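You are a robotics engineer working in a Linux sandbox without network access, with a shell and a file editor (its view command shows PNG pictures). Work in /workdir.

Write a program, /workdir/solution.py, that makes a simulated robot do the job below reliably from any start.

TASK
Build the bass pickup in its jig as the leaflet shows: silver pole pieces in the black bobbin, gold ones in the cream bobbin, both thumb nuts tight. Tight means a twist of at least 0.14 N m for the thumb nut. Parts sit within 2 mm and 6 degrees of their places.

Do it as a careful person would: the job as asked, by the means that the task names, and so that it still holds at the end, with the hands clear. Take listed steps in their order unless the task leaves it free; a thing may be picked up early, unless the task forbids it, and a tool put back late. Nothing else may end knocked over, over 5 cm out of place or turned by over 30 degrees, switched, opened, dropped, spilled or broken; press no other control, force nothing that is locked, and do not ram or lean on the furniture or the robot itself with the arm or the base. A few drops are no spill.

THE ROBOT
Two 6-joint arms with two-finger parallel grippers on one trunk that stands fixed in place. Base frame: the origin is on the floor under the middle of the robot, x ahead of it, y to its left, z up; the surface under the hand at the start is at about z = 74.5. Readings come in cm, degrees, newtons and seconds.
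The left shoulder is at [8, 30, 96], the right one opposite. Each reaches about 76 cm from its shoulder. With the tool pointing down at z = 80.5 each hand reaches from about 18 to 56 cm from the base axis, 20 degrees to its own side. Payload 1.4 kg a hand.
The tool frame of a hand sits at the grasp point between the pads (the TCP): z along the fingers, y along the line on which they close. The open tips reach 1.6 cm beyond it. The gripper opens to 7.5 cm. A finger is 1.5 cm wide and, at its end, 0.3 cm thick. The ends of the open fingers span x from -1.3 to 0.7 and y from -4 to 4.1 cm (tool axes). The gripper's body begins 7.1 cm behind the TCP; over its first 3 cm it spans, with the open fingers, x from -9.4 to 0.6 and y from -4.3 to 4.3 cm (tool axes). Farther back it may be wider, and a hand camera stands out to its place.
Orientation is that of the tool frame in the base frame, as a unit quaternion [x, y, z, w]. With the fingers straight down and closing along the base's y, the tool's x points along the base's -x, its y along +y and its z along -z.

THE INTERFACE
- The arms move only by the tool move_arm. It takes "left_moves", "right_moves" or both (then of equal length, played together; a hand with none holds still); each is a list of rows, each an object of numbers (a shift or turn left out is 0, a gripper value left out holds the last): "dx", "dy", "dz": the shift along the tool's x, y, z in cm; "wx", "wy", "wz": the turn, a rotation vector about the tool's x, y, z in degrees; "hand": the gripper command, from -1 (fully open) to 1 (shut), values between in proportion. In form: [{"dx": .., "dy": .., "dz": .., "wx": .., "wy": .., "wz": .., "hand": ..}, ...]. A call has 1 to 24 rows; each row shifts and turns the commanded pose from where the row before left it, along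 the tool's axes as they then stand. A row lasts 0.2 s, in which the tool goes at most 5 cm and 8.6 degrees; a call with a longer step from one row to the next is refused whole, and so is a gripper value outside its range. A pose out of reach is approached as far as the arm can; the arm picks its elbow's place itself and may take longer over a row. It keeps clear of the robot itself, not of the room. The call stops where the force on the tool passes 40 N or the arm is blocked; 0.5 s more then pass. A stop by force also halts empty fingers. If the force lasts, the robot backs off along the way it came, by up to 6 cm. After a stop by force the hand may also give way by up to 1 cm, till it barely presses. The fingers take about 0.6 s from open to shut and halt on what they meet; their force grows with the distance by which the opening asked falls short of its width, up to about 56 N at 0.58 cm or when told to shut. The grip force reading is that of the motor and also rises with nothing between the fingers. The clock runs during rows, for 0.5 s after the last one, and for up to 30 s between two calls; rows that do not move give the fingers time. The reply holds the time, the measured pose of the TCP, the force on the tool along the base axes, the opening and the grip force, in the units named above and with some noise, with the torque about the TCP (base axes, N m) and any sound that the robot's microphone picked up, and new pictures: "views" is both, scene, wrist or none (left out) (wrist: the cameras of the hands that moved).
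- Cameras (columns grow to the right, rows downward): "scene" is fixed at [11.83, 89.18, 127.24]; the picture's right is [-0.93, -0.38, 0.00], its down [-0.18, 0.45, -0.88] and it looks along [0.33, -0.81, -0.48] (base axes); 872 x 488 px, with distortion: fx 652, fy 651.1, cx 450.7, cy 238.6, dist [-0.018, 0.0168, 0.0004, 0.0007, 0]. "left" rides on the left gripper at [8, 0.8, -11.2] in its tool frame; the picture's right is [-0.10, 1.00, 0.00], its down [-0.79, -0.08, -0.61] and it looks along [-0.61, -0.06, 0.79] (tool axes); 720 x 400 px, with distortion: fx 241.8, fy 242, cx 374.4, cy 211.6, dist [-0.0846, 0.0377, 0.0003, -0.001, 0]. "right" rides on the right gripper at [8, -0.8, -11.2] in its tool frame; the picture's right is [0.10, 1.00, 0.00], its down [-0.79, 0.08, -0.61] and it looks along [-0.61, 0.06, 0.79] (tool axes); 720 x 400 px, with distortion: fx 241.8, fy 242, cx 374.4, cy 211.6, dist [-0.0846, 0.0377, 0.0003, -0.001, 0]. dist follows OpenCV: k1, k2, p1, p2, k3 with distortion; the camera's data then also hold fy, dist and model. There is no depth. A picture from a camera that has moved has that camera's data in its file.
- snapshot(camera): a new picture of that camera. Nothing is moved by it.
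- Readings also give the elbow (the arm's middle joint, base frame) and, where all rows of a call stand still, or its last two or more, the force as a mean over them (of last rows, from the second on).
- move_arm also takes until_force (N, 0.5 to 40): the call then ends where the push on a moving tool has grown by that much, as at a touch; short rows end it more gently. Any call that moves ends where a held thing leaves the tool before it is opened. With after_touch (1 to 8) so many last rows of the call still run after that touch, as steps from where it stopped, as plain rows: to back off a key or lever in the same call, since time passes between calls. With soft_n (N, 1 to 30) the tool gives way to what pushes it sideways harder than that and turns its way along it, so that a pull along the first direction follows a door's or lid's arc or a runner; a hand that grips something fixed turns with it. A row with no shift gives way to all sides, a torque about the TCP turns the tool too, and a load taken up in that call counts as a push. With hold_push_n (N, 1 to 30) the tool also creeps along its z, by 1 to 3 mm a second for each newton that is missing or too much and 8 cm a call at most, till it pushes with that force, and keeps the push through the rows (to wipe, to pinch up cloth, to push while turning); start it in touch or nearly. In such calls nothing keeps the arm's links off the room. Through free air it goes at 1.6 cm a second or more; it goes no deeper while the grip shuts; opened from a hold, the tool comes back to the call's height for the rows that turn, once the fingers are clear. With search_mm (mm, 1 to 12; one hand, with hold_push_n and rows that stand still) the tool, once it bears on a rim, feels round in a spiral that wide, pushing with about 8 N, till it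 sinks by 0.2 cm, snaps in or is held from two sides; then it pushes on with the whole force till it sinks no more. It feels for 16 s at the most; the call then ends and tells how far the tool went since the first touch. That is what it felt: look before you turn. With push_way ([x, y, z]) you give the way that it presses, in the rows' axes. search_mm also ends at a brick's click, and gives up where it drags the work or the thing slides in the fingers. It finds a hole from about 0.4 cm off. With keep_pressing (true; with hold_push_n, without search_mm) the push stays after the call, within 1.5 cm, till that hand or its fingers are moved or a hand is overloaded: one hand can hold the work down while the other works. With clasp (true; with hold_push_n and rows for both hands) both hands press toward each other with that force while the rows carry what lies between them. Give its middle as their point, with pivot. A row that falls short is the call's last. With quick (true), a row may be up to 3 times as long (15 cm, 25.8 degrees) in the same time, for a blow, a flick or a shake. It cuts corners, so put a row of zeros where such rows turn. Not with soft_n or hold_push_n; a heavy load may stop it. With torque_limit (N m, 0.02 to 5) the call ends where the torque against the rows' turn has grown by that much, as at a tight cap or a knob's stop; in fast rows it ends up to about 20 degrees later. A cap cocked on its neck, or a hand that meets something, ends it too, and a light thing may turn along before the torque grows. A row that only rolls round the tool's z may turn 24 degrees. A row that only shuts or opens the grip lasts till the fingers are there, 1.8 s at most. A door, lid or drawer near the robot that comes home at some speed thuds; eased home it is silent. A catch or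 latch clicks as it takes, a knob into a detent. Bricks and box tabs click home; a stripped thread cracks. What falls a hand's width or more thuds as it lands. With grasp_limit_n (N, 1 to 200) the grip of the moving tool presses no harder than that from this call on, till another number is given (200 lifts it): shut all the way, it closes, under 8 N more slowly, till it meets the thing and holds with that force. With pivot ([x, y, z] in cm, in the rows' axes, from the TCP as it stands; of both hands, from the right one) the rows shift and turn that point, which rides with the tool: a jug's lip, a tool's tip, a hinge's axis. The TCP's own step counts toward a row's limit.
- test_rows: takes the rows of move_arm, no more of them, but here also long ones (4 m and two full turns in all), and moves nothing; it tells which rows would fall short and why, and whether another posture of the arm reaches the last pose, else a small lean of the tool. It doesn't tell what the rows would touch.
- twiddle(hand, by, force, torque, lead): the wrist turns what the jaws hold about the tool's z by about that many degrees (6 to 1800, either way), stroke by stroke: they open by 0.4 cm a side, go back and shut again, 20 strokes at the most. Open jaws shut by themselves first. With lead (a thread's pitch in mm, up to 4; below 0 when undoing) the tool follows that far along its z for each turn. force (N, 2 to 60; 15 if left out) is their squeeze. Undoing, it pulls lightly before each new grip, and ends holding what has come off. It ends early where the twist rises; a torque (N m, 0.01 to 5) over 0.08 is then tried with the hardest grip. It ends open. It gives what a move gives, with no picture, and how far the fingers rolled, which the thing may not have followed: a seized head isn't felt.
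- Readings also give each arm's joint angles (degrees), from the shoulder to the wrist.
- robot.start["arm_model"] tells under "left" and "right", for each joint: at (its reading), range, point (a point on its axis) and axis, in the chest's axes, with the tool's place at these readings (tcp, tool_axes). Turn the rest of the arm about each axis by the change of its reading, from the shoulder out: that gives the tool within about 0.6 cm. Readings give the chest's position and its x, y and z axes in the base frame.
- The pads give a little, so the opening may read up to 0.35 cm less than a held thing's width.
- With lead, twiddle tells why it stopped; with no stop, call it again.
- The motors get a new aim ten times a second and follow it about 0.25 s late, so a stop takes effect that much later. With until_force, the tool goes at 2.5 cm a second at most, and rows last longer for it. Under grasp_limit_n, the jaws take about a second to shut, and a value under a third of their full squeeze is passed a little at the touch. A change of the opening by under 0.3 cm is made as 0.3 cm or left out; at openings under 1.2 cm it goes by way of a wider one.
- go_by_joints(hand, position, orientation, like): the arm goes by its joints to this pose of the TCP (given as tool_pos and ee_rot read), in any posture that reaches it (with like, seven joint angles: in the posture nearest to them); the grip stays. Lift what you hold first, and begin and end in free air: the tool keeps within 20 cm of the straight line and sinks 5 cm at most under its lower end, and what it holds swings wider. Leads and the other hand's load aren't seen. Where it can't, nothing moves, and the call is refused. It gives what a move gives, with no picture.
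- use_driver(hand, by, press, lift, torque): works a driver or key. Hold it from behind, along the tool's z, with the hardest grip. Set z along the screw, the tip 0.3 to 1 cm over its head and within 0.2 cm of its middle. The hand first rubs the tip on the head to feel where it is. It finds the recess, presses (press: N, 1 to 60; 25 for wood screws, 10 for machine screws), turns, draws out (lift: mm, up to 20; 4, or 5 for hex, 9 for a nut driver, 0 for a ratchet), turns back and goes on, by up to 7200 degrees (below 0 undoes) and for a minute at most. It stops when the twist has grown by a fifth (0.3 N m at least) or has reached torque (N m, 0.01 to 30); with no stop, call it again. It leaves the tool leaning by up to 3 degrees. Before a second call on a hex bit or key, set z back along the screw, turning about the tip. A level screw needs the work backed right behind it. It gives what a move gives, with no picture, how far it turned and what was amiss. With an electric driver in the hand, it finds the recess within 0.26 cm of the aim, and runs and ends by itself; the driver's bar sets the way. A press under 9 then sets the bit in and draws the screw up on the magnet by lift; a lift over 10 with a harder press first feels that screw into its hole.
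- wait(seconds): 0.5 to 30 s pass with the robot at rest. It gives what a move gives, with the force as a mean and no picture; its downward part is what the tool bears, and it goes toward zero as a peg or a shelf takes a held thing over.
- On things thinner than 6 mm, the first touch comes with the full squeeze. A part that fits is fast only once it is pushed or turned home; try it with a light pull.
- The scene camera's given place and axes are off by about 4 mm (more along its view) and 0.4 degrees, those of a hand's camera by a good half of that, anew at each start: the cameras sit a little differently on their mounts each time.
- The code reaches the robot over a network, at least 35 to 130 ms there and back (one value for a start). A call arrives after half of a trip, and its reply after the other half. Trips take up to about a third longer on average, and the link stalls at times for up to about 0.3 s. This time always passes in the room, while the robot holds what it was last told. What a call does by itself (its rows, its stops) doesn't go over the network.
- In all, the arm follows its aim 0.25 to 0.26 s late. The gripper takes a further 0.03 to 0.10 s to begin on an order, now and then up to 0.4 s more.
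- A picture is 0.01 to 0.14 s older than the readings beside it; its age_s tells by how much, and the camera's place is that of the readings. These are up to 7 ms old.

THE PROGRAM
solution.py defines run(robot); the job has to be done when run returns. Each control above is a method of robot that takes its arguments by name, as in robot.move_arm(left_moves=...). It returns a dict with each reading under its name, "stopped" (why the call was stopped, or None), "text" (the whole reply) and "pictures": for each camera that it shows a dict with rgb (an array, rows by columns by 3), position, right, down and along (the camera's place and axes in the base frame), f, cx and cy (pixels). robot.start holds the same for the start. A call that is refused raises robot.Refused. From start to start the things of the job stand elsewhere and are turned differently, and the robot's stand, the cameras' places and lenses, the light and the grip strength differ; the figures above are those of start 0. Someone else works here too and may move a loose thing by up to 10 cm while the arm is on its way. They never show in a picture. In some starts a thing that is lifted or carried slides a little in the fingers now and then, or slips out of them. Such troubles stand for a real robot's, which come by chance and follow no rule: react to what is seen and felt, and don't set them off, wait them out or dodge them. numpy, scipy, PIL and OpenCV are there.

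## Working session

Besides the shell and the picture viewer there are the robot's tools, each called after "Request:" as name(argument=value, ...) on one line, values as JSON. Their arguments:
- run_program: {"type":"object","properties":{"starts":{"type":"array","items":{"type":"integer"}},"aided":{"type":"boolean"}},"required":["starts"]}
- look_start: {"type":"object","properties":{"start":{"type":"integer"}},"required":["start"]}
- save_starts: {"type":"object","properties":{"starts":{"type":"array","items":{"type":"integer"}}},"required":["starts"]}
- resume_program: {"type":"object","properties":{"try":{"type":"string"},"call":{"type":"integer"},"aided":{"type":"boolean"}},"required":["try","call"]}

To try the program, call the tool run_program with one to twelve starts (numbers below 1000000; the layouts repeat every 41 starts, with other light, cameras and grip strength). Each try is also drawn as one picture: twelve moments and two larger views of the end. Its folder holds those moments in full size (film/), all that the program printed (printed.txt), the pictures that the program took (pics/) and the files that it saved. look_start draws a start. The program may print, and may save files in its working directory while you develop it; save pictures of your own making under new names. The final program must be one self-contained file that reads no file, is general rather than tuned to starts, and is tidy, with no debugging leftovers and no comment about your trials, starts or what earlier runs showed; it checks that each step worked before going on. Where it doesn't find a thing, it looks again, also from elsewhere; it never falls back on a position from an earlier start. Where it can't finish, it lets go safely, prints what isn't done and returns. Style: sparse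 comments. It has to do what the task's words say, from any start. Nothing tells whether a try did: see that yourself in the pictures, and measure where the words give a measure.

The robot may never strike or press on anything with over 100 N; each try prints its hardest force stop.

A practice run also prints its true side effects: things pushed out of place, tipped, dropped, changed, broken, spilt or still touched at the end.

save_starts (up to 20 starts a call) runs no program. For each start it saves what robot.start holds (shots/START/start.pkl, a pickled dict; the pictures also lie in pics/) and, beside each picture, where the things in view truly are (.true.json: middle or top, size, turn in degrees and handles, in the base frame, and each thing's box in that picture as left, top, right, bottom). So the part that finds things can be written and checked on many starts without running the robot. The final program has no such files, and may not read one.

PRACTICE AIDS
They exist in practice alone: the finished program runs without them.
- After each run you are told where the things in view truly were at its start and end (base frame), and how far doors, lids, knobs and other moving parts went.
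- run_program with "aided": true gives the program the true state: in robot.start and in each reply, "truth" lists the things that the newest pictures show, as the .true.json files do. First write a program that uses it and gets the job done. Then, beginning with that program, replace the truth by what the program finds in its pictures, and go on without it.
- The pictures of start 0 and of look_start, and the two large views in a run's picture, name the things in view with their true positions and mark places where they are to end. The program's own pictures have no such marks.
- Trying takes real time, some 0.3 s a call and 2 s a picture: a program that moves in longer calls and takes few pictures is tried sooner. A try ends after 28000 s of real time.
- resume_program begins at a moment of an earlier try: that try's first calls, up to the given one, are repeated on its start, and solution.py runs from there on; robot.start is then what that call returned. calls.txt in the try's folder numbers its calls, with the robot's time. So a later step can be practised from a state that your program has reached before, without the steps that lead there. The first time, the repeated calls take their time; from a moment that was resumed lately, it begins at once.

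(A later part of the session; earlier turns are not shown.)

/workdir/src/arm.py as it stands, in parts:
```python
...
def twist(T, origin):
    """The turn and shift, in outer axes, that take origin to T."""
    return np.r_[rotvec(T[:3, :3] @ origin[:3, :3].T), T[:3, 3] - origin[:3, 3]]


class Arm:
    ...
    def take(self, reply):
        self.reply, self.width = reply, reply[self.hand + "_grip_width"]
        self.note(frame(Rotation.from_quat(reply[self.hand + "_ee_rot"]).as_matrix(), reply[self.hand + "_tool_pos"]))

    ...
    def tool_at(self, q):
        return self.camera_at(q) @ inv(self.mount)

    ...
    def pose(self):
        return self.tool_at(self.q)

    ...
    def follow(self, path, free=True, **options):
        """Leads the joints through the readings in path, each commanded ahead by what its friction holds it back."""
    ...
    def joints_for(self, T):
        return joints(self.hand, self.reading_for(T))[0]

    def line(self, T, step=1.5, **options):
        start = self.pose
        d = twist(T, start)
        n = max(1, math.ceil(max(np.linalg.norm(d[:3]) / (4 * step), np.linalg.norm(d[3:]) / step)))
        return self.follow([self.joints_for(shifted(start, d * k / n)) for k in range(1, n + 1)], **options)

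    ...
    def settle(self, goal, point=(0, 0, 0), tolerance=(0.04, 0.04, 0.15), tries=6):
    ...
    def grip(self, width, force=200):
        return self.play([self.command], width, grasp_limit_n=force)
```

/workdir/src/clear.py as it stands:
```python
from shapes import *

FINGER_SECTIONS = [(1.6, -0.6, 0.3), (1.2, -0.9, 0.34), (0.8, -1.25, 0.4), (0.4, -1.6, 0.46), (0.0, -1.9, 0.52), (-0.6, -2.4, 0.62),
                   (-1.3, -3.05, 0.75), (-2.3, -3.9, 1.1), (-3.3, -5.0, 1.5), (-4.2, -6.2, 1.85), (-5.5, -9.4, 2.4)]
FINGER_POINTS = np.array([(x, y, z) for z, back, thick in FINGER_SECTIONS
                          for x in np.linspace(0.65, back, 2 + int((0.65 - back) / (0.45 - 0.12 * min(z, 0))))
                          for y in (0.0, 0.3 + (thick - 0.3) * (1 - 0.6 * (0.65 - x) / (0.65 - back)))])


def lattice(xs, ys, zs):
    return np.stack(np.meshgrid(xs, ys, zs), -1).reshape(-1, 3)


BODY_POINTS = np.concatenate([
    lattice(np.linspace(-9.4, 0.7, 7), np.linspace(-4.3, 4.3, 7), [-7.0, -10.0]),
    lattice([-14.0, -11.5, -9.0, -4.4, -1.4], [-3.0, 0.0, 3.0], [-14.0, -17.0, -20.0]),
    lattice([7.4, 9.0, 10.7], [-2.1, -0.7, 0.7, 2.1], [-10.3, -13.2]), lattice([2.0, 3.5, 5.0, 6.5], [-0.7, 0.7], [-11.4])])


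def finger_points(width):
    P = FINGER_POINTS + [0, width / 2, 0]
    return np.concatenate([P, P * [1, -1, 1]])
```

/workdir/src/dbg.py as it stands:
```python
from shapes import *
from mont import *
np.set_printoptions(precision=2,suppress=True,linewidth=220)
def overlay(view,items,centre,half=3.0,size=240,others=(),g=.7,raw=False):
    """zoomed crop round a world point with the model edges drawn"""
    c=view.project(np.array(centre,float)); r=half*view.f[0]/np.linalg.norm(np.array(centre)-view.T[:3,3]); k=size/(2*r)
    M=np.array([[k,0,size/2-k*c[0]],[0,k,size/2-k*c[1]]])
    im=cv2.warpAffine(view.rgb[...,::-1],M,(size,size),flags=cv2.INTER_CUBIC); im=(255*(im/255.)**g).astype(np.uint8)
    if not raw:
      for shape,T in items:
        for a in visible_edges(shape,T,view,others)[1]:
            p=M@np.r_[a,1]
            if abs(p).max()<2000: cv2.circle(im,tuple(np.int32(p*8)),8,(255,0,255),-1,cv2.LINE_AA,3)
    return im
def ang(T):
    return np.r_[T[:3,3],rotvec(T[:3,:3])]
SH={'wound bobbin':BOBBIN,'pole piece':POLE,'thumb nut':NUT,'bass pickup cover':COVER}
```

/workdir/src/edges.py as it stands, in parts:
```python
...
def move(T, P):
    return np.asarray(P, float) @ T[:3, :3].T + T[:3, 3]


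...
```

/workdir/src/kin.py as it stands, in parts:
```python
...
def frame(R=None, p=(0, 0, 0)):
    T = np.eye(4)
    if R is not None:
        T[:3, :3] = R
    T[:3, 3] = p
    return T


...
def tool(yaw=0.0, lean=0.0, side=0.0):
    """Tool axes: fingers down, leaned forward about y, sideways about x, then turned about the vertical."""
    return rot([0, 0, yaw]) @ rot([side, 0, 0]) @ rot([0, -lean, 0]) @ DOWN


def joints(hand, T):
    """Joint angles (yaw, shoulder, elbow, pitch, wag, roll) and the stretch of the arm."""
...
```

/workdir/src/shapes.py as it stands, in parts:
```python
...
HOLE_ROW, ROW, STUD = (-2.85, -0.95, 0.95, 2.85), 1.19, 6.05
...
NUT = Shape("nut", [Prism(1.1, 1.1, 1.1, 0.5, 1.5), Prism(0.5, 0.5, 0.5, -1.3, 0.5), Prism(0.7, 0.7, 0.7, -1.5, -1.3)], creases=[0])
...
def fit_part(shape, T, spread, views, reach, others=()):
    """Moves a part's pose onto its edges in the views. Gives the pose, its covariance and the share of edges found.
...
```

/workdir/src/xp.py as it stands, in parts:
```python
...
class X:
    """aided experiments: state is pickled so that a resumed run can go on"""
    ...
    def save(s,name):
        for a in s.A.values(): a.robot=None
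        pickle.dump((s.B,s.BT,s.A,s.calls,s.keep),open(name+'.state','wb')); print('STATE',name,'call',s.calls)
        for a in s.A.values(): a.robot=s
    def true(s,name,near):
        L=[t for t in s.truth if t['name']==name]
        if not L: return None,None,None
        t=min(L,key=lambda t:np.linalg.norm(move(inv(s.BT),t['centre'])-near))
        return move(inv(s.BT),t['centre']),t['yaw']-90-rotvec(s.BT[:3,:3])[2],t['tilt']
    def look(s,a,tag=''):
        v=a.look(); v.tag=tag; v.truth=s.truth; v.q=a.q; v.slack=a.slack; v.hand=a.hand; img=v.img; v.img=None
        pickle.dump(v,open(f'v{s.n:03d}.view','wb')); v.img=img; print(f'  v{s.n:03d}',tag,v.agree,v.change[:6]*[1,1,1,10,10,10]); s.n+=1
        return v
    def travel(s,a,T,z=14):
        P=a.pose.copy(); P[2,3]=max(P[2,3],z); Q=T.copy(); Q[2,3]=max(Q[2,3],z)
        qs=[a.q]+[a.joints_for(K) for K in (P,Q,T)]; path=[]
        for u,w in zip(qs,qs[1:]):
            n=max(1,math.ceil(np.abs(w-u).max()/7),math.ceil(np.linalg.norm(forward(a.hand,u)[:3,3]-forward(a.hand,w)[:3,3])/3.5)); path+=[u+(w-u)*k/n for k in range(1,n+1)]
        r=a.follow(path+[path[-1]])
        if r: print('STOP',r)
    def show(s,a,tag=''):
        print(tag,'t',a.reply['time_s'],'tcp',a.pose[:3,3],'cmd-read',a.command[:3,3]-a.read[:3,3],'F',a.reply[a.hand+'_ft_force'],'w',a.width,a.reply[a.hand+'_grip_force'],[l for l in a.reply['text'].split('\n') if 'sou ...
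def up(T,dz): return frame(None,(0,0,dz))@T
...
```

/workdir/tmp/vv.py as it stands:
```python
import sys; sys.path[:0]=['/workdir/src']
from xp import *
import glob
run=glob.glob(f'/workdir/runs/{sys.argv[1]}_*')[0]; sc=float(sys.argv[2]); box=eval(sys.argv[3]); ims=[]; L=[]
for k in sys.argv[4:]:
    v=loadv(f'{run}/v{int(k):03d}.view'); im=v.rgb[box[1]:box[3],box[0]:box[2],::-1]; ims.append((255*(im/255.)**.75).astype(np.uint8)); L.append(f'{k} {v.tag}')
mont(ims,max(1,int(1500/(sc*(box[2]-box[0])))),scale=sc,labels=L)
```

```bash
cd /workdir; cat > solution.py <<'E'
import sys
sys.path.insert(0,'/workdir/src')
from xp import *
from clear import *
def run(robot):
    x=X(robot,'/workdir/runs/015_start0/seated.state'); a=x.A['left']
    a.line(up(a.pose,4)); a.grip(3.0)
    T=frame(None,(-11.68,10.09,1.1)); G=frame(tool(0,15),(0,0,0)); G[:3,3]=np.array([0,0,.45])-G[:3,:3]@[0,0,1.6]
    x.travel(a,up(T@G,4),9); v=x.look(a,'hover'); a.line(up(T@G,1.3)); v2=x.look(a,'low'); print(twist(a.pose,T@G))
    a.line(T@G,.4); print(twist(a.pose,T@G)); x.look(a,'around'); a.grip(0,15); x.show(a,'grip'); v=x.look(a,'gripped'); p=x.true('pole piece',T[:3,3]); print(p)
    H=inv(v.tool)@T; H[1,3]=0; print(ang(H)); a.line(up(a.pose,5)); v=x.look(a,'lifted'); print(ang(v.tool@H),x.true('pole piece',v.tool[:3,3]))
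    hole=frame(None,(-ROW,.95,3.6+1.1)); tip=move(H,[0,0,-1.1])
    x.travel(a,up(hole,1)@inv(H),9); v=x.look(a,'over'); print(ang(v.tool@H),x.true('pole piece',v.tool[:3,3]))
    x.keep['H']=H; x.save('over')
    def sink(dz):
        here=move(a.pose,tip); q=a.q.copy(); q[1]+=dz/(move(a.tool_at(q+[0,1,0,0,0,0]),tip)-here)[2]; return q
    for dx,dy in ((0,0),(.1,0),(-.1,0),(0,.1),(0,-.1),(.18,0),(-.18,0),(0,.18),(0,-.18)):
        goal=frame(None,(dx+.08,dy+0,0))@hole
        a.line(up(goal,.6)@inv(H)); x.look(a,'hover'); ok=a.settle(move(goal,[0,0,-1.1+.3]),tip,(.05,.05,.15),8); print('== try',dx,dy,ok,move(a.pose,tip)-[-ROW,.95,3.6])
        q0=a.q.copy(); q1=sink(-1.0)
        for k in (.25,.5,.9,1.4):
            a.follow([q0+(q1-q0)*k],free=False); print('     ',k,move(a.pose,tip)-[-ROW,.95,3.6],a.reply['left_ft_force'])
        v=x.look(a,'pressed'); print('   seen',move(a.pose,tip)-[-ROW,.95,3.6],x.true('pole piece',v.tool[:3,3]),x.true('wound bobbin',v.tool[:3,3]))
        a.line(up(a.pose,4.4-move(a.pose,tip)[2]),.4)
    sys.stdout=x.out
E
```

```text
(no output)
```

Request:
resume_program(try="015_start0", call=120, aided=true)

```text
start 0: the program ran to its end; ended at 212 s after 126 calls; force stops 0; side effects: bp pole silver is still touched; picture: runs/016_start0/film.png
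truly, at the start (base frame, cm): wound bobbin middle [38.6, 30.0, 76.0], turned 79.0 degrees; pole piece middle [47.1, 21.5, 76.5], turned -180.0 degrees; pole piece middle [35.7, -21.8, 75.6], turned 71.0 degrees; pole piece middle [48.8, 47.9, 75.6], turned 6.0 degrees; pole piece middle [37.8, 20.1, 76.5], turned 158.0 degrees; wound bobbin middle [57.3, 14.7, 76.0], turned 99.0 degrees; pole piece middle [28.6, -11.8, 75.6], turned -88.0 degrees; pole piece middle [30.2, 2.8, 75.6], turned -21.0 degrees; pole piece middle [42.8, 3.8, 76.5], turned 109.0 degrees; pole piece middle [29.2, 14.9, 75.6], turned -11.0 degrees; bass pickup cover middle [60.7, -8.7, 76.4], turned -115.0 degrees; thumb nut middle [48.6, -15.4, 76.4], turned -23.0 degrees; thumb nut middle [46.4, -0.1, 76.5], turned 63.0 degrees; pickup baseplate middle [49.5, 10.0, 78.2], turned -90.0 degrees; pickup kit board middle [49.5, 10.0, 76.1], turned -90.0 degrees; yellow band t-shirt middle [51.2, 60.8, 78.0], its own corners (two of the hem, then the upper outer ends) [[55.4, 63.4, 74.6], [51.5, 59.7, 74.6], [39.9, 63.5, 74.6], [48.2, 64.4, 74.6]], the middle of its top edge [48.1, 62.9, 80.3], 16% lying open
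truly, at the end (base frame, cm): wound bobbin middle [48.3, 9.9, 78.3], turned 90.0 degrees; pole piece middle [47.1, 21.5, 76.5], turned -180.0 degrees; pole piece middle [35.7, -21.8, 75.6], turned 71.0 degrees; pole piece middle [48.8, 47.9, 75.6], turned 6.0 degrees; pole piece middle [48.1, 10.8, 80.5], turned 158.0 degrees; wound bobbin middle [57.3, 14.7, 76.0], turned 99.0 degrees; pole piece middle [28.6, -11.8, 75.6], turned -88.0 degrees; pole piece middle [30.2, 2.8, 75.6], turned -21.0 degrees; pole piece middle [42.8, 3.8, 76.5], turned 109.0 degrees; pole piece middle [29.2, 14.9, 75.6], turned -11.0 degrees; bass pickup cover middle [60.7, -8.7, 76.4], turned -115.0 degrees; thumb nut middle [48.6, -15.4, 76.4], turned -23.0 degrees; thumb nut middle [46.6, -0.1, 76.4], turned 27.0 degrees; pickup baseplate middle [49.5, 10.0, 78.2], turned -90.0 degrees; pickup kit board middle [49.5, 10.0, 76.1], turned -90.0 degrees; pickup leaflet middle [78.0, 10.0, 87.8], turned -90.0 degrees
```

```bash
cd /workdir; cat runs/016*/log.txt | sed 's/array//g; s/np.float64//g'
```

```text
  v000 hover 524 [ 0.16 -0.25 -0.06  1.01 -0.24 -0.79]
  v001 low 460 [ 0.11 -0.02 -0.    0.14  0.34 -0.5 ]
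[ 0.22  0.5  -0.16 -0.26  0.04  1.09]
[ 0.12  0.51  0.02 -0.13  0.01 -0.12]
  v002 around 432 [ 0.07  0.02 -0.12 -0.09 -0.03 -0.1 ]
grip t 126.1 tcp [-12.27  10.12   2.83] cmd-read [-0.15  0.08 -0.35] F [0.1, 0.0, 1.1] w 0.8 35.5 []
  v003 gripped 464 [-0.02  0.   -0.02  0.12 -0.16 -0.11]
(([-11.7,  10.1,   1.1]), (68.0), 1)
[  -0.11    0.      1.82   -0.27 -165.53   -0.33]
  v004 lifted 570 [ 0.05  0.04 -0.01 -0.16  0.15 -0.31]
[-11.71  10.13   6.31  -0.09  -0.23   0.  ] (([-11.7,  10.1,   6.3]), (68.0), 1)
  v005 over 411 [ 0.07 -0.07  0.    0.79 -0.19  0.19]
[-1.09  0.88  5.87 -0.43 -0.15  0.25] (([-1.1,  0.8,  5.8]), (68.0), 0)
STATE over call 134
  v006 hover 402 [-0.01  0.02  0.05 -0.18 -0.14  0.04]
== try 0 0 False [ 0.02 -0.01  0.33]
      0.25 [ 0.04 -0.04  0.29] [0.3, -0.9, 2.0]
      0.5 [-0.09  0.06 -0.01] [-4.8, 2.8, 2.9]
      0.9 [-0.1   0.04  0.01] [0.4, 1.1, 3.0]
      1.4 [-0.11  0.07 -0.04] [-6.0, 2.7, 4.2]
  v007 pressed 395 [ 0.05 -0.06 -0.1  -0.29 -0.34  0.28]
   seen [-0.12  0.04  0.02] (([-1.3,  0.9,  4.7]), (68.0), 2) (([-1.2,  0. ,  2.9]), (0.0), 0)
  v008 hover 402 [ 0.08 -0.01 -0.02  0.04 -0.12 -0.55]
== try 0.1 0 True [ 0.14 -0.05  0.39]
      0.25 [ 0.04 -0.04  0.09] [-7.0, 3.5, 0.3]
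      0.5 [ 0.04 -0.09  0.11] [-2.8, 2.0, 0.3]
      0.9 [-0.06 -0.01 -0.37] [-5.1, 3.2, 1.9]
      1.4 [-0.06  0.03 -0.66] [-2.3, 1.1, 0.2]
  v009 pressed 391 [-0.02 -0.01  0.04  0.16  0.13 -0.08]
   seen [-0.02  0.04 -0.67] (([-1.2,  0.9,  4. ]), (68.0), 1) (([-1.2,  0. ,  2.9]), (0.0), 0)
  v010 hover 409 [ 0.05  0.02  0.04  0.25  0.35 -0.35]
== try -0.1 0 True [-0.   -0.03  0.33]
      0.25 [ 0.   -0.01  0.32] [-0.6, 0.5, 1.8]
      0.5 [-0.13  0.04 -0.01] [-4.2, 2.6, 0.4]
      0.9 [-0.16  0.03 -0.04] [0.4, -0.1, 3.1]
      1.4 [-0.16  0.05 -0.08] [-2.6, 0.7, 4.8]
  v011 pressed 405 [-0.   -0.1   0.04  0.27  0.11  0.44]
   seen [-0.13  0.08  0.02] (([-1.3,  1. ,  4.7]), (68.0), 1) (([-1.2,  0. ,  2.9]), (0.0), 0)
  v012 hover 408 [ 0.06  0.04 -0.07 -0.22 -0.39 -0.48]
== try 0 0.1 False [0.08 0.02 0.25]
      0.25 [-0.04  0.05  0.09] [-2.5, 1.5, -0.2]
      0.5 [-0.03  0.06 -0.11] [-7.2, 2.3, -0.4]
      0.9 [-0.04  0.06 -0.29] [-1.6, 0.9, 1.0]
      1.4 [-0.06  0.06 -0.71] [-0.3, 1.3, 1.1]
  v013 pressed 389 [-0.04 -0.05  0.02  0.21 -0.05  0.  ]
   seen [-0.05  0.07 -0.69] (([-1.2,  1. ,  4. ]), (68.0), 1) (([-1.2,  0. ,  2.9]), (0.0), 0)
  v014 hover 400 [ 0.03  0.04  0.02 -0.05  0.09 -0.09]
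== try 0 -0.1 True [ 0.11 -0.12  0.43]
      0.25 [ 0.04 -0.08  0.21] [0.4, -0.3, 1.0]
      0.5 [ 0.02 -0.08  0.17] [-4.7, 2.2, 0.1]
      0.9 [-0.04 -0.05 -0.1 ] [-3.3, 2.5, 0.9]
      1.4 [-0.08 -0.01 -0.5 ] [-3.7, 2.5, 0.7]
  v015 pressed 390 [ 0.02 -0.05 -0.02  0.19  0.06 -0.28]
   seen [-0.06 -0.   -0.49] (([-1.3,  0.9,  4.2]), (68.0), 1) (([-1.2, -0.1,  3. ]), (0.0), 0)
  v016 hover 407 [ 0.03 -0.   -0.02 -0.31 -0.18  0.47]
== try 0.18 0 False [ 0.19 -0.05  0.25]
      0.25 [ 0.07 -0.02  0.01] [-5.1, 1.8, 1.6]
      0.5 [ 0.08 -0.03  0.01] [-1.7, 1.3, 1.4]
      0.9 [ 0.1  -0.03  0.02] [-7.3, 3.2, 2.7]
      1.4 [ 0.1  -0.03  0.01] [-2.6, 1.3, 4.5]
  v017 pressed 393 [-0.03 -0.07  0.03  0.18 -0.02  0.23]
   seen [ 0.12 -0.03  0.03] (([-1.1,  0.9,  4.7]), (69.0), 0) (([-1.2, -0.1,  2.9]), (0.0), 0)
  v018 hover 407 [ 0.02  0.04  0.08  0.25  0.22 -0.53]
== try -0.18 0 True [-0.1  -0.03  0.37]
      0.25 [-0.31  0.04  0.08] [4.3, -0.5, 0.5]
      0.5 [-0.24  0.01  0.05] [-5.3, 2.4, 0.6]
      0.9 [-0.25  0.    0.03] [-2.4, 2.0, 2.9]
      1.4 [-0.29  0.03 -0.05] [-0.4, 0.9, 4.8]
  v019 pressed 409 [-0.03 -0.05 -0.08 -0.   -0.25  0.31]
   seen [-0.29 -0.01  0.03] (([-1.5,  0.9,  4.7]), (68.0), 1) (([-1.2, -0.1,  2.9]), (0.0), 0)
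  v020 hover 414 [ 0.07  0.06 -0.13 -0.37 -0.21 -0.41]
== try 0 0.18 False [-0.09 -0.03  0.48]
      0.25 [-0.18 -0.03  0.36] [-0.2, 0.1, 1.0]
      0.5 [-0.26  0.02  0.07] [-4.7, 2.0, 0.9]
      0.9 [-0.27  0.05 -0.  ] [-0.6, 1.5, 3.0]
      1.4 [-0.28  0.05 -0.06] [-3.8, 2.1, 5.6]
  v021 pressed 396 [-0.02 -0.1   0.06  0.41  0.41  0.5 ]
   seen [-0.24  0.1   0.02] (([-1.4,  1. ,  4.7]), (68.0), 1) (([-1.2, -0.1,  2.9]), (0.0), 0)
  v022 hover 410 [ 0.02  0.08  0.04  0.07  0.3  -0.46]
== try 0 -0.18 True [ 0.04 -0.17  0.41]
      0.25 [ 0.05 -0.19  0.29] [-1.1, 1.6, 1.3]
      0.5 [-0.04 -0.13  0.02] [-8.0, 4.3, 0.3]
      0.9 [-0.03 -0.14  0.05] [1.9, -1.6, 2.7]
      1.4 [-0.05 -0.16 -0.01] [-5.7, 3.6, 4.5]
  v023 pressed 398 [-0.01 -0.07 -0.08 -0.09 -0.4   0.29]
   seen [-0.07 -0.18  0.03] (([-1.3,  0.7,  4.7]), (68.0), 1) (([-1.2, -0.1,  2.9]), (0.0), 0)
```

```bash
cd /workdir; cat > solution.py <<'E'
import sys
sys.path.insert(0,'/workdir/src')
from xp import *
from clear import *
def run(robot):
    x=X(robot); a=x.A['right']
    x.travel(a,frame(tool(38,0),(0,0,16))); x.look(a,'survey')
    p=x.true('thumb nut',(0,-16,1.5))[0]; print(p); T=frame(None,(*p[:2],1.5)); G=frame(tool(38,0),(0,0,1.9))
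    x.travel(a,up(T@G,4),9); a.grip(4.0); v=x.look(a,'hover'); a.line(up(T@G,1.5)); v2=x.look(a,'low'); print(twist(a.pose,T@G))
    F,S,sc=fit_part(NUT,T,np.diag([.01,.01,.01,.1,.1,.001])**2,[v,v2],.15); print(ang(F),sc)
    a.settle(up(T@G,1.3)[:3,3],tolerance=(.1,.1,.3)); a.line(T@G,.4); print(twist(a.pose,T@G)); x.look(a,'around'); a.grip(0,15); x.show(a,'grip'); v=x.look(a,'gripped'); p=x.true('thumb nut',T[:3,3]); print(p)
    F,S,sc=fit_part(NUT,T,np.diag([.01,.01,.01,.1,.1,.001])**2,[v],.15); print(ang(F),sc)
    H=inv(v.tool)@F; print(ang(H)); a.line(up(a.pose,5)); v=x.look(a,'lifted'); print(ang(v.tool@H),x.true('thumb nut',v.tool[:3,3]))
    top=frame(None,(0,-STUD,3.6+1.5)); tip=move(H,[0,0,-1.5])
    x.travel(a,up(top,1)@inv(H),9); v=x.look(a,'over'); print(ang(v.tool@H),x.true('thumb nut',v.tool[:3,3]))
    x.keep['H']=H; x.save('over')
    def sink(dz):
        here=move(a.pose,tip); q=a.q.copy(); q[1]+=dz/(move(a.tool_at(q+[0,1,0,0,0,0]),tip)-here)[2]; return q
    for dx,dy in ((.25,0),(0,.15),(0,0),(0,0)):
        goal=frame(None,(dx+.06,dy+.05,0))@top; o=np.array([0,-STUD,3.6])
        a.line(up(goal,.6)@inv(H)); x.look(a,'hover'); ok=a.settle(move(goal,[0,0,-1.5+.25]),tip,(.04,.04,.15),10); print('== try',dx,dy,ok,move(a.pose,tip)-o)
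        q0=a.q.copy(); q1=sink(-1.0)
        for k in (.4,.9,1.4):
            a.follow([q0+(q1-q0)*k],free=False); print('     ',k,move(a.pose,tip)-o,a.reply['right_ft_force'])
        v=x.look(a,'pressed'); print('   seen',move(a.pose,tip)-o,x.true('thumb nut',v.tool[:3,3]))
        if dx==0 and dy==0 and np.linalg.norm((move(a.pose,tip)-o)[:2])<.07: break
        a.line(up(a.pose,4.4-move(a.pose,tip)[2]),.4)
    x.save('on')
    for k in range(3):
        a.take(x.twiddle(hand='right',by=360,lead=.7,force=15,torque=.2)); print(a.reply['text'][:1500] if k==0 else a.reply['text'].split('time_s')[0]); v=x.look(a,'twiddled'); print(a.pose[:3,3],x.true('thumb nut',v.tool[:3,3]))
    sys.stdout=x.out
E
```

```text
(no output)
```

Request:
run_program(starts=[1], aided=true)

```text
start 1: the program ran to its end; ended at 115 s after 83 calls; force stops 0; side effects: bp plate is still touched; bp nut is still touched; picture: runs/017_start1/film.png
truly, at the start (base frame, cm): wound bobbin middle [59.9, -2.1, 75.6], turned 50.0 degrees; pole piece middle [59.0, -28.6, 76.5], turned -74.0 degrees; pole piece middle [32.2, -31.1, 75.0], turned -140.0 degrees; pole piece middle [69.9, -6.4, 75.6], turned 68.0 degrees; pole piece middle [59.5, -11.2, 76.5], turned -99.0 degrees; wound bobbin middle [57.5, -40.0, 76.0], turned 93.0 degrees; pole piece middle [36.5, -33.4, 76.5], turned -150.0 degrees; pole piece middle [18.1, -32.4, 75.6], turned 107.0 degrees; pole piece middle [24.9, -31.0, 75.6], turned 69.0 degrees; pole piece middle [47.4, -25.6, 76.5], turned -22.0 degrees; bass pickup cover middle [46.5, -55.6, 76.4], turned 27.0 degrees; thumb nut middle [37.3, -46.5, 76.9], turned -135.0 degrees; thumb nut middle [40.9, -24.7, 76.5], turned 84.0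 degrees; pickup baseplate middle [49.1, -35.0, 78.2], turned -135.0 degrees; pickup kit board middle [49.1, -35.0, 76.1], turned -135.0 degrees; pickup leaflet middle [69.3, -55.1, 87.8], turned -135.0 degrees
truly, at the end (base frame, cm): wound bobbin middle [59.9, -2.1, 75.6], turned 50.0 degrees; pole piece middle [59.0, -28.6, 76.5], turned -74.0 degrees; pole piece middle [32.2, -31.1, 75.0], turned -140.0 degrees; pole piece middle [69.9, -6.4, 75.6], turned 68.0 degrees; pole piece middle [59.5, -11.2, 76.5], turned -99.0 degrees; wound bobbin middle [57.5, -40.0, 76.0], turned 93.0 degrees; pole piece middle [36.5, -33.4, 76.5], turned -150.0 degrees; pole piece middle [18.1, -32.4, 75.6], turned 107.0 degrees; pole piece middle [24.9, -31.0, 75.6], turned 69.0 degrees; pole piece middle [47.4, -25.6, 76.5], turned -22.0 degrees; bass pickup cover middle [46.5, -55.6, 76.4], turned 27.0 degrees; thumb nut middle [43.9, -38.7, 80.3], turned 130.0 degrees; thumb nut middle [41.1, -24.7, 76.5], turned -6.0 degrees; pickup baseplate middle [48.3, -34.5, 78.5], turned -138.0 degrees; pickup kit board middle [49.1, -35.0, 76.0], turned -135.0 degrees; pickup leaflet middle [69.3, -55.1, 87.8], turned -135.0 degrees
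```

```bash
cd /workdir; cat runs/017*/log.txt | sed 's/array//g; s/np.float64//g'
```

```text
  v000 survey 477 [ 0.16 -0.54  0.09 -0.2   0.04  3.71]
[ -0.21 -16.48   1.5 ]
  v001 hover 467 [ 0.36  0.47 -0.01 -0.15  1.77 -1.79]
  v002 low 447 [ 0.29  0.21 -0.09 -0.16  0.23 -0.29]
[ 0.02  0.6  -0.14 -0.23 -0.02  1.27]
[ -0.32 -16.52   1.5   -0.    -0.     0.  ] 0.37191195916888664
[-0.09  0.46 -0.02 -0.2   0.01 -0.05]
  v003 around 468 [-0.05  0.01 -0.14  0.02 -0.66 -0.08]
grip t 15.1 tcp [ -0.39 -16.67   3.12] cmd-read [-0.08  0.12 -0.41] F [2.1, -1.0, 0.7] w 2.11 9.5 []
  v004 gripped 476 [-0.04  0.04  0.07 -0.14  0.32 -0.28]
(([ -0.21, -16.48,   1.5 ]), (-180.0), 0)
[ -0.28 -16.49   1.5    0.    -0.    -0.  ] 0.2765955615462811
[ -0.2    0.04   1.56 -58.34 169.83  -0.34]
  v005 lifted 501 [ 0.07 -0.1   0.07  0.44  0.19 -0.99]
[ -0.3  -16.48   6.18   0.04  -0.17   0.01] (([ -0.21, -16.48,   6.2 ]), (-180.0), 0)
  v006 over 452 [-0.05 -0.06  0.05 -0.45  0.08  0.75]
[-0.07 -6.1   5.98 -0.32  0.28  0.14] (([-0.  , -6.08,  6.  ]), (-180.0), 1)
STATE over call 19
  v007 hover 438 [ 0.   -0.04  0.06 -0.18  0.34 -0.18]
== try 0.25 0 False [0.38 0.07 0.39]
      0.4 [0.32 0.02 0.13] [-1.8, 0.1, 1.1]
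      0.9 [ 0.2  -0.05 -0.05] [-2.3, 0.5, 1.9]
      1.4 [ 0.18 -0.04 -0.12] [-3.8, 0.3, 5.5]
  v008 pressed 443 [ 0.04 -0.11 -0.21  0.57 -0.76  0.66]
   seen [ 0.31 -0.13 -0.07] (([ 0.35, -6.15,  5.1 ]), (-180.0), 0)
  v009 hover 436 [-0.09  0.12  0.06 -0.15  0.02 -1.17]
== try 0 0.15 False [0.06 0.12 0.33]
      0.4 [-0.01  0.04  0.18] [-4.2, 1.0, 1.1]
      0.9 [-0.12  0.02 -0.11] [-3.4, 0.2, 3.2]
      1.4 [-0.21 -0.11 -0.66] [-8.1, 1.7, 0.5]
  v010 pressed 428 [ 0.09 -0.21  0.01  0.48  0.26  0.16]
   seen [-0.11 -0.06 -0.66] (([-0.  , -6.08,  4.5 ]), (-179.0), 0)
  v011 hover 437 [-0.17  0.09 -0.03 -0.47  0.27 -0.58]
== try 0 0 True [0.02 0.04 0.24]
      0.4 [-0.11 -0.05  0.03] [-5.9, 0.5, 0.8]
      0.9 [-0.18 -0.13 -0.27] [-7.8, 0.4, 1.2]
      1.4 [-0.15 -0.1  -0.44] [-5.3, 2.0, 2.9]
  v012 pressed 437 [ 0.05 -0.06 -0.05  0.23 -0.44  0.53]
   seen [-0.06 -0.12 -0.4 ] (([-0.  , -6.22,  4.8 ]), (-179.0), 1)
  v013 hover 440 [-0.03  0.02 -0.05  0.11 -0.15 -0.46]
== try 0 0 False [-0.   -0.05  0.29]
      0.4 [-0.2  -0.21 -0.07] [-6.3, 0.9, -1.1]
      0.9 [-0.16 -0.15 -0.23] [-2.7, -1.3, 1.3]
      1.4 [-0.18 -0.19 -0.36] [-1.1, 0.4, 1.8]
  v014 pressed 430 [ 0.03 -0.11 -0.09  0.53 -0.55  0.15]
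   seen [-0.08 -0.24 -0.35] (([-0.07, -6.29,  4.8 ]), (-178.0), 2)
STATE on call 77
time_s: 110.8
left_tool_pos: [27.1, 1.97, 98.91]
left_ee_rot: [0.002, 1.0, -0.007, -0.002]
left_ft_force: [-0.1, 0.2, 1.2]
left_mean force: [0.21, 0.03, 0.07]
left_wrist_torque: [-0.02, 0.02, 0.01]
left_grip_width: 7.49
left_grip_force: 0.0
left_joint angles: [47.4, 23.7, 0.0, 73.8, 82.1, 89.3, 47.2]
left_elbow: [14.49, 20.68, 120.21]
right_tool_pos: [45.26, -38.98, 79.83]
right_ee_rot: [0.929, 0.37, 0.002, -0.018]
right_ft_force: [-1.3, -0.4, 4.8]
right_mean force: [-1.44, -0.06, 4.23]
right_wrist_torque: [-0.08, -0.02, -0.05]
right_grip_width: 3.38
right_grip_force: 11.1
right_joint angles: [-19.1, 35.5, 0.0, 101.3, 44.4, 88.4, 117.5]
right_elbow: [22.38, -35.69, 117.5]
chest position: [-0.02, 0.03, 96.01]
chest axes: [[1.0, 0.0, 0.0001], [0.0, 1.0, -0.0001], [-0.0001, 0.0001, 1.0]]
fingers rolled: 100.0
strokes: 2
stopped: the grip shut on nothing
  v015 twiddled 151 [ 0.3  -0.01 -0.26 -2.82 -4.82  1.38]
[-0.42 -5.25  4.32] (([-1.13, -6.22,  4.9 ]), (85.0), 4)

  v016 twiddled 161 [ 0.01  0.03 -0.03  0.03 -0.14 -0.1 ]
[-0.42 -5.26  4.33] (([-1.13, -6.22,  4.9 ]), (85.0), 4)

  v017 twiddled 154 [-0.01  0.01 -0.01 -0.05 -0.07  0.  ]
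[-0.42 -5.27  4.35] (([-1.06, -6.29,  4.9 ]), (85.0), 5)
```

```bash
cd /workdir; python tmp/vv.py 017 2.5 "(280,120,480,290)" 4 6 8 10 14 15; cat > solution.py <<'E'
import sys
sys.path.insert(0,'/workdir/src')
from xp import *
from clear import *
def run(robot):
    x=X(robot,'/workdir/runs/017_start1/over.state'); a=x.A['right']; H=x.keep['H']; H[:3,3]+=H[:3,:3]@[.07,0,0]
    top=frame(None,(0,-STUD,3.6+1.5)); tip=move(H,[0,0,-1.5]); o=np.array([0,-STUD,3.6])
    def sink(dz):
        here=move(a.pose,tip); q=a.q.copy(); q[1]+=dz/(move(a.tool_at(q+[0,1,0,0,0,0]),tip)-here)[2]; return q
    for k in range(5):
        goal=frame(None,(.08,.07,0))@top
        a.line(up(goal,.6)@inv(H)); x.look(a,'hover'); ok=a.settle(move(goal,[0,0,-1.5+.2]),tip,(.04,.04,.15),10); print('== try',ok,move(a.pose,tip)-o)
        a.follow([sink(-.3),sink(-.6),sink(-.9)],free=False); print(move(a.pose,tip)-o)
        if move(a.pose,tip)[2]<3.35: break
    H=inv(a.pose)@frame(None,(0,-STUD,move(a.pose,tip)[2]+1.5))
    for z in (-.6,-.9,-1.2,-1.5):
        a.line(up(top,z)@inv(H),.3,free=False); v=x.look(a,'in'); print(z,move(a.pose,tip)-o,x.true('thumb nut',v.tool[:3,3]),a.reply['right_ft_force'])
    a.grip(3.0); v=x.look(a,'open'); print(x.true('thumb nut',v.tool[:3,3]),x.true('pickup baseplate',v.tool[:3,3])); x.keep['H']=H; x.save('on')
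    z=x.true('thumb nut',v.tool[:3,3])[0][2]
    def at(yaw,z): return frame(rot([0,0,yaw]),(0,-STUD,z))@inv(H)
    for k in range(14):
        a.line(at(45,z),2); a.settle(np.array([0,-STUD,z]),H[:3,3],(.08,.08,.2),4); a.grip(0,20); p0=a.pose
        st=a.follow([a.joints_for(at(y,z-.3)) for y in np.linspace(45,-45,16)[1:]],free=False,torque_limit=.25); m=a.reply['right_wrist_torque']; f=a.reply['right_grip_force']; e=(a.pose@H)[:3,3]
        dq=joints('right',a.command)[0]-a.q
        a.grip(3.0); v=x.look(a,'stroke'); t=x.true('thumb nut',v.tool[:3,3]); z=t[0][2]; print(k,st,'turned',twist(a.pose,p0)[2].round(),m,f,e,dq,t,x.true('pickup baseplate',v.tool[:3,3])[0])
    x.save('turned')
    sys.stdout=x.out
E
```

```text
(no output)
```

View /workdir/tmp/m.png

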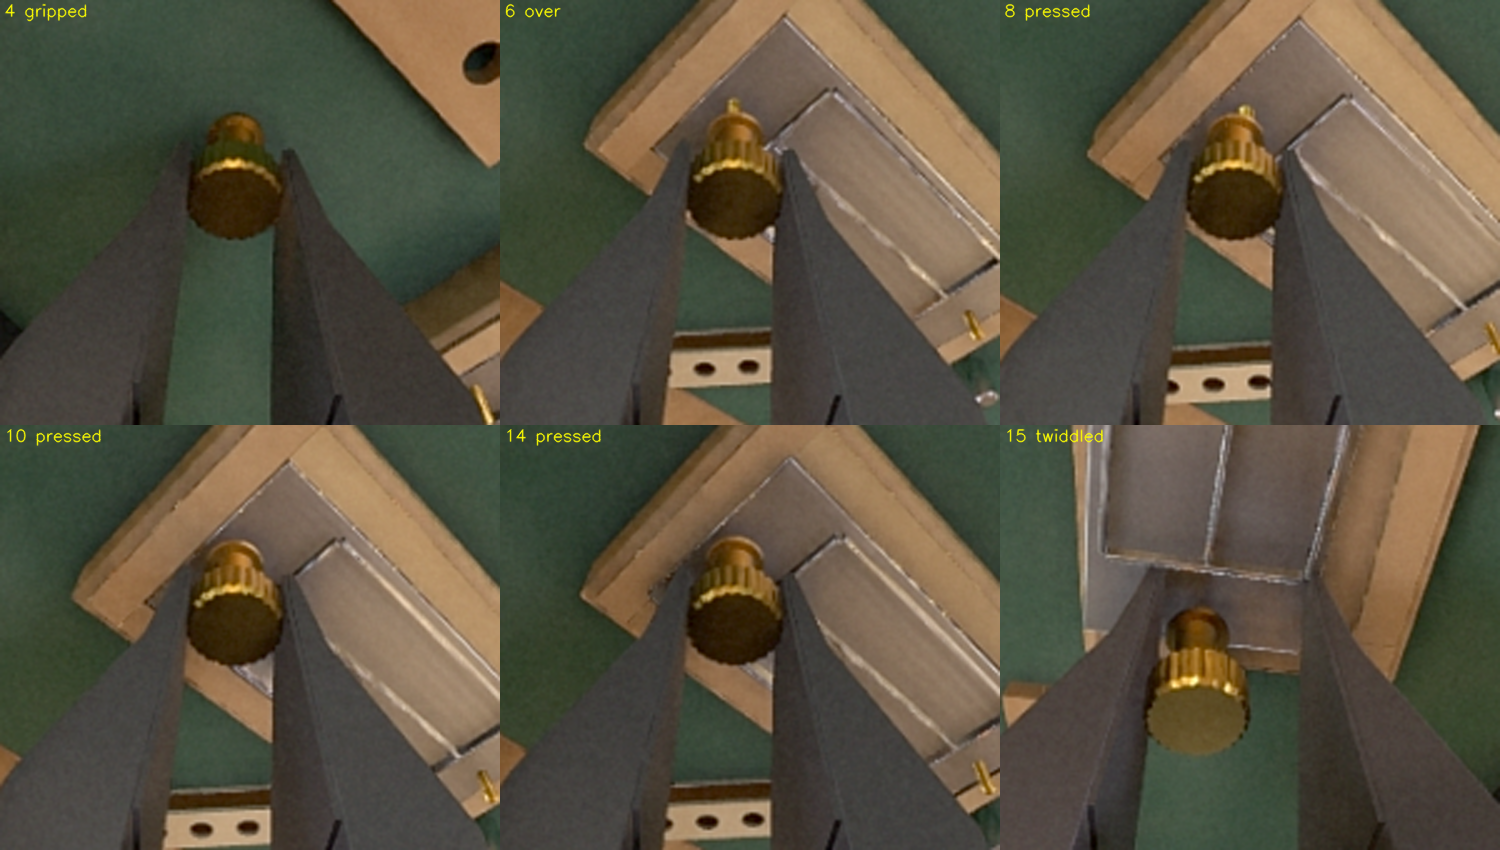

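Request:
resume_program(try="017_start1", call=19, aided=true)

```text
start 1: the program ran to its end; ended at 185 s after 116 calls; force stops 0; side effects: none; picture: runs/018_start1/film.png
truly, at the start (base frame, cm): wound bobbin middle [59.9, -2.1, 75.6], turned 50.0 degrees; pole piece middle [59.0, -28.6, 76.5], turned -74.0 degrees; pole piece middle [32.2, -31.1, 75.0], turned -140.0 degrees; pole piece middle [69.9, -6.4, 75.6], turned 68.0 degrees; pole piece middle [59.5, -11.2, 76.5], turned -99.0 degrees; wound bobbin middle [57.5, -40.0, 76.0], turned 93.0 degrees; pole piece middle [36.5, -33.4, 76.5], turned -150.0 degrees; pole piece middle [18.1, -32.4, 75.6], turned 107.0 degrees; pole piece middle [24.9, -31.0, 75.6], turned 69.0 degrees; pole piece middle [47.4, -25.6, 76.5], turned -22.0 degrees; bass pickup cover middle [46.5, -55.6, 76.4], turned 27.0 degrees; thumb nut middle [37.3, -46.5, 76.9], turned -135.0 degrees; thumb nut middle [40.9, -24.7, 76.5], turned 84.0 degrees; pickup baseplate middle [49.1, -35.0, 78.2], turned -135.0 degrees; pickup kit board middle [49.1, -35.0, 76.1], turned -135.0 degrees; pickup leaflet middle [69.3, -55.1, 87.8], turned -135.0 degrees
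truly, at the end (base frame, cm): wound bobbin middle [59.9, -2.1, 75.6], turned 50.0 degrees; pole piece middle [59.0, -28.6, 76.5], turned -74.0 degrees; pole piece middle [32.2, -31.1, 75.0], turned -140.0 degrees; pole piece middle [69.9, -6.4, 75.6], turned 68.0 degrees; pole piece middle [59.5, -11.2, 76.5], turned -99.0 degrees; wound bobbin middle [57.5, -39.9, 76.0], turned 93.0 degrees; pole piece middle [36.5, -33.4, 76.5], turned -150.0 degrees; pole piece middle [18.1, -32.4, 75.6], turned 107.0 degrees; pole piece middle [24.9, -31.0, 75.6], turned 69.0 degrees; pole piece middle [47.4, -25.6, 76.5], turned -22.0 degrees; bass pickup cover middle [46.5, -55.6, 76.4], turned 27.0 degrees; thumb nut middle [44.9, -39.3, 79.7], turned 58.0 degrees; thumb nut middle [41.1, -24.7, 76.5], turned -6.0 degrees; pickup baseplate middle [49.2, -35.0, 78.2], turned -135.0 degrees; pickup kit board middle [49.1, -35.0, 76.1], turned -135.0 degrees; pickup leaflet middle [69.3, -55.1, 87.8], turned -135.0 degrees
```

```bash
cd /workdir; cat runs/018*/log.txt | sed 's/array//g; s/np.float64//g' | grep -v "^  v"
```

```text
== try True [0.06 0.1  0.21]
[-0.09 -0.03 -0.57]
-0.6 [-0.01 -0.05 -0.6 ] (([-0.  , -6.08,  4.5 ]), (-180.0), 0) [2.6, -0.8, -0.7]
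-0.9 [-0.   -0.03 -0.62] (([-0.  , -6.08,  4.5 ]), (-180.0), 0) [-4.1, 0.7, 3.7]
-1.2 [-0.   -0.04 -0.62] (([-0.  , -6.08,  4.5 ]), (-180.0), 0) [0.5, -0.8, 3.7]
-1.5 [-0.   -0.04 -0.62] (([-0.  , -6.08,  4.5 ]), (-180.0), 0) [0.3, -1.3, 4.8]
(([-0.  , -6.08,  4.5 ]), (-180.0), 0) (([-0. , -0. ,  2.8]), (-180.0), 0)
STATE on call 34
0 None turned -90.0 [-0.08, 0.13, 0.07] 19.6 [ 0.29 -5.94  4.49] [-0.21 -0.87  0.68 -0.49  0.62 -0.57] (([-0.  , -6.08,  4.5 ]), (92.0), 0) [-0.  -0.   2.8]
1 None turned -89.0 [-0.04, 0.0, 0.06] 18.9 [ 0.1  -6.08  4.55] [-0.07 -0.88  0.77 -1.07  0.73 -0.91] (([ 0.07, -6.01,  4.5 ]), (4.0), 0) [0.07 0.07 2.8 ]
2 None turned -89.0 [-0.01, 0.01, 0.1] 19.1 [ 0.24 -6.05  4.4 ] [-0.14 -1.04  0.74 -0.43  0.93 -0.65] (([-0.  , -6.08,  4.5 ]), (-85.0), 0) [0.07 0.07 2.8 ]
3 None turned -90.0 [-0.07, -0.02, 0.11] 19.5 [-0.02 -6.1   4.52] [-0.12 -0.81  0.46 -0.62  0.7  -0.81] (([-0.  , -6.08,  4.4 ]), (-174.0), 0) [0.07 0.07 2.8 ]
4 None turned -90.0 [0.01, 0.09, 0.07] 19.1 [ 0.06 -6.09  4.45] [-0.11 -0.77  0.49 -0.5   0.75 -0.55] (([-0.  , -6.08,  4.4 ]), (97.0), 0) [0.07 0.07 2.8 ]
5 None turned -89.0 [-0.09, -0.02, 0.08] 19.1 [ 0.18 -6.11  4.29] [-0.   -1.13  0.72 -0.31  0.77 -0.79] (([ 0.07, -6.01,  4.4 ]), (8.0), 0) [0.07 0.07 2.8 ]
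6 None turned -89.0 [-0.04, 0.03, 0.04] 19.7 [ 0.02 -6.12  4.45] [-0.03 -0.55  0.02 -0.19  0.7  -0.61] (([-0.  , -6.08,  4.4 ]), (-82.0), 0) [0.07 0.07 2.8 ]
7 None turned -90.0 [-0.02, 0.01, 0.1] 18.5 [ 0.04 -6.1   4.34] [ 0.01 -0.85  0.16 -0.25  0.56 -0.97] (([-0.  , -6.08,  4.4 ]), (-171.0), 0) [0.07 0.07 2.8 ]
8 None turned -90.0 [-0.02, 0.07, 0.06] 18.8 [ 0.05 -6.12  4.38] [ 0.07 -0.94  0.29 -0.37  0.43 -0.84] (([-0.  , -6.08,  4.4 ]), (100.0), 0) [0.07 0.07 2.8 ]
9 None turned -89.0 [-0.04, 0.02, 0.1] 18.9 [ 0.1  -6.13  4.45] [ 0.02 -0.89  0.45 -0.52  0.72 -0.62] (([ 0.07, -6.01,  4.3 ]), (11.0), 0) [0.07 0.07 2.8 ]
10 None turned -90.0 [-0.05, 0.15, 0.1] 18.3 [ 0.12 -6.15  4.28] [ 0.08 -0.75  0.01  0.04  0.67 -0.76] (([-0.  , -6.08,  4.3 ]), (-78.0), 0) [0.07 0.07 2.8 ]
11 None turned -90.0 [0.01, 0.1, 0.05] 18.5 [ 0.16 -6.15  4.31] [ 0.19 -0.66 -0.15  0.21  0.55 -0.67] (([ 0.07, -6.01,  4.3 ]), (-168.0), 0) [0.07 0.07 2.8 ]
12 None turned -90.0 [0.02, 0.0, 0.09] 19.4 [ 0.21 -6.14  4.28] [ 0.19 -1.01  0.4  -0.31  0.52 -0.81] (([ 0.07, -6.01,  4.3 ]), (103.0), 0) [0.07 0.07 2.8 ]
13 None turned -89.0 [-0.12, 0.06, 0.07] 18.8 [ 0.12 -6.16  4.41] [ 0.16 -0.74 -0.01 -0.04  0.34 -0.85] (([ 0.07, -6.01,  4.3 ]), (13.0), 0) [0.07 0.07 2.8 ]
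STATE turned call 135
```

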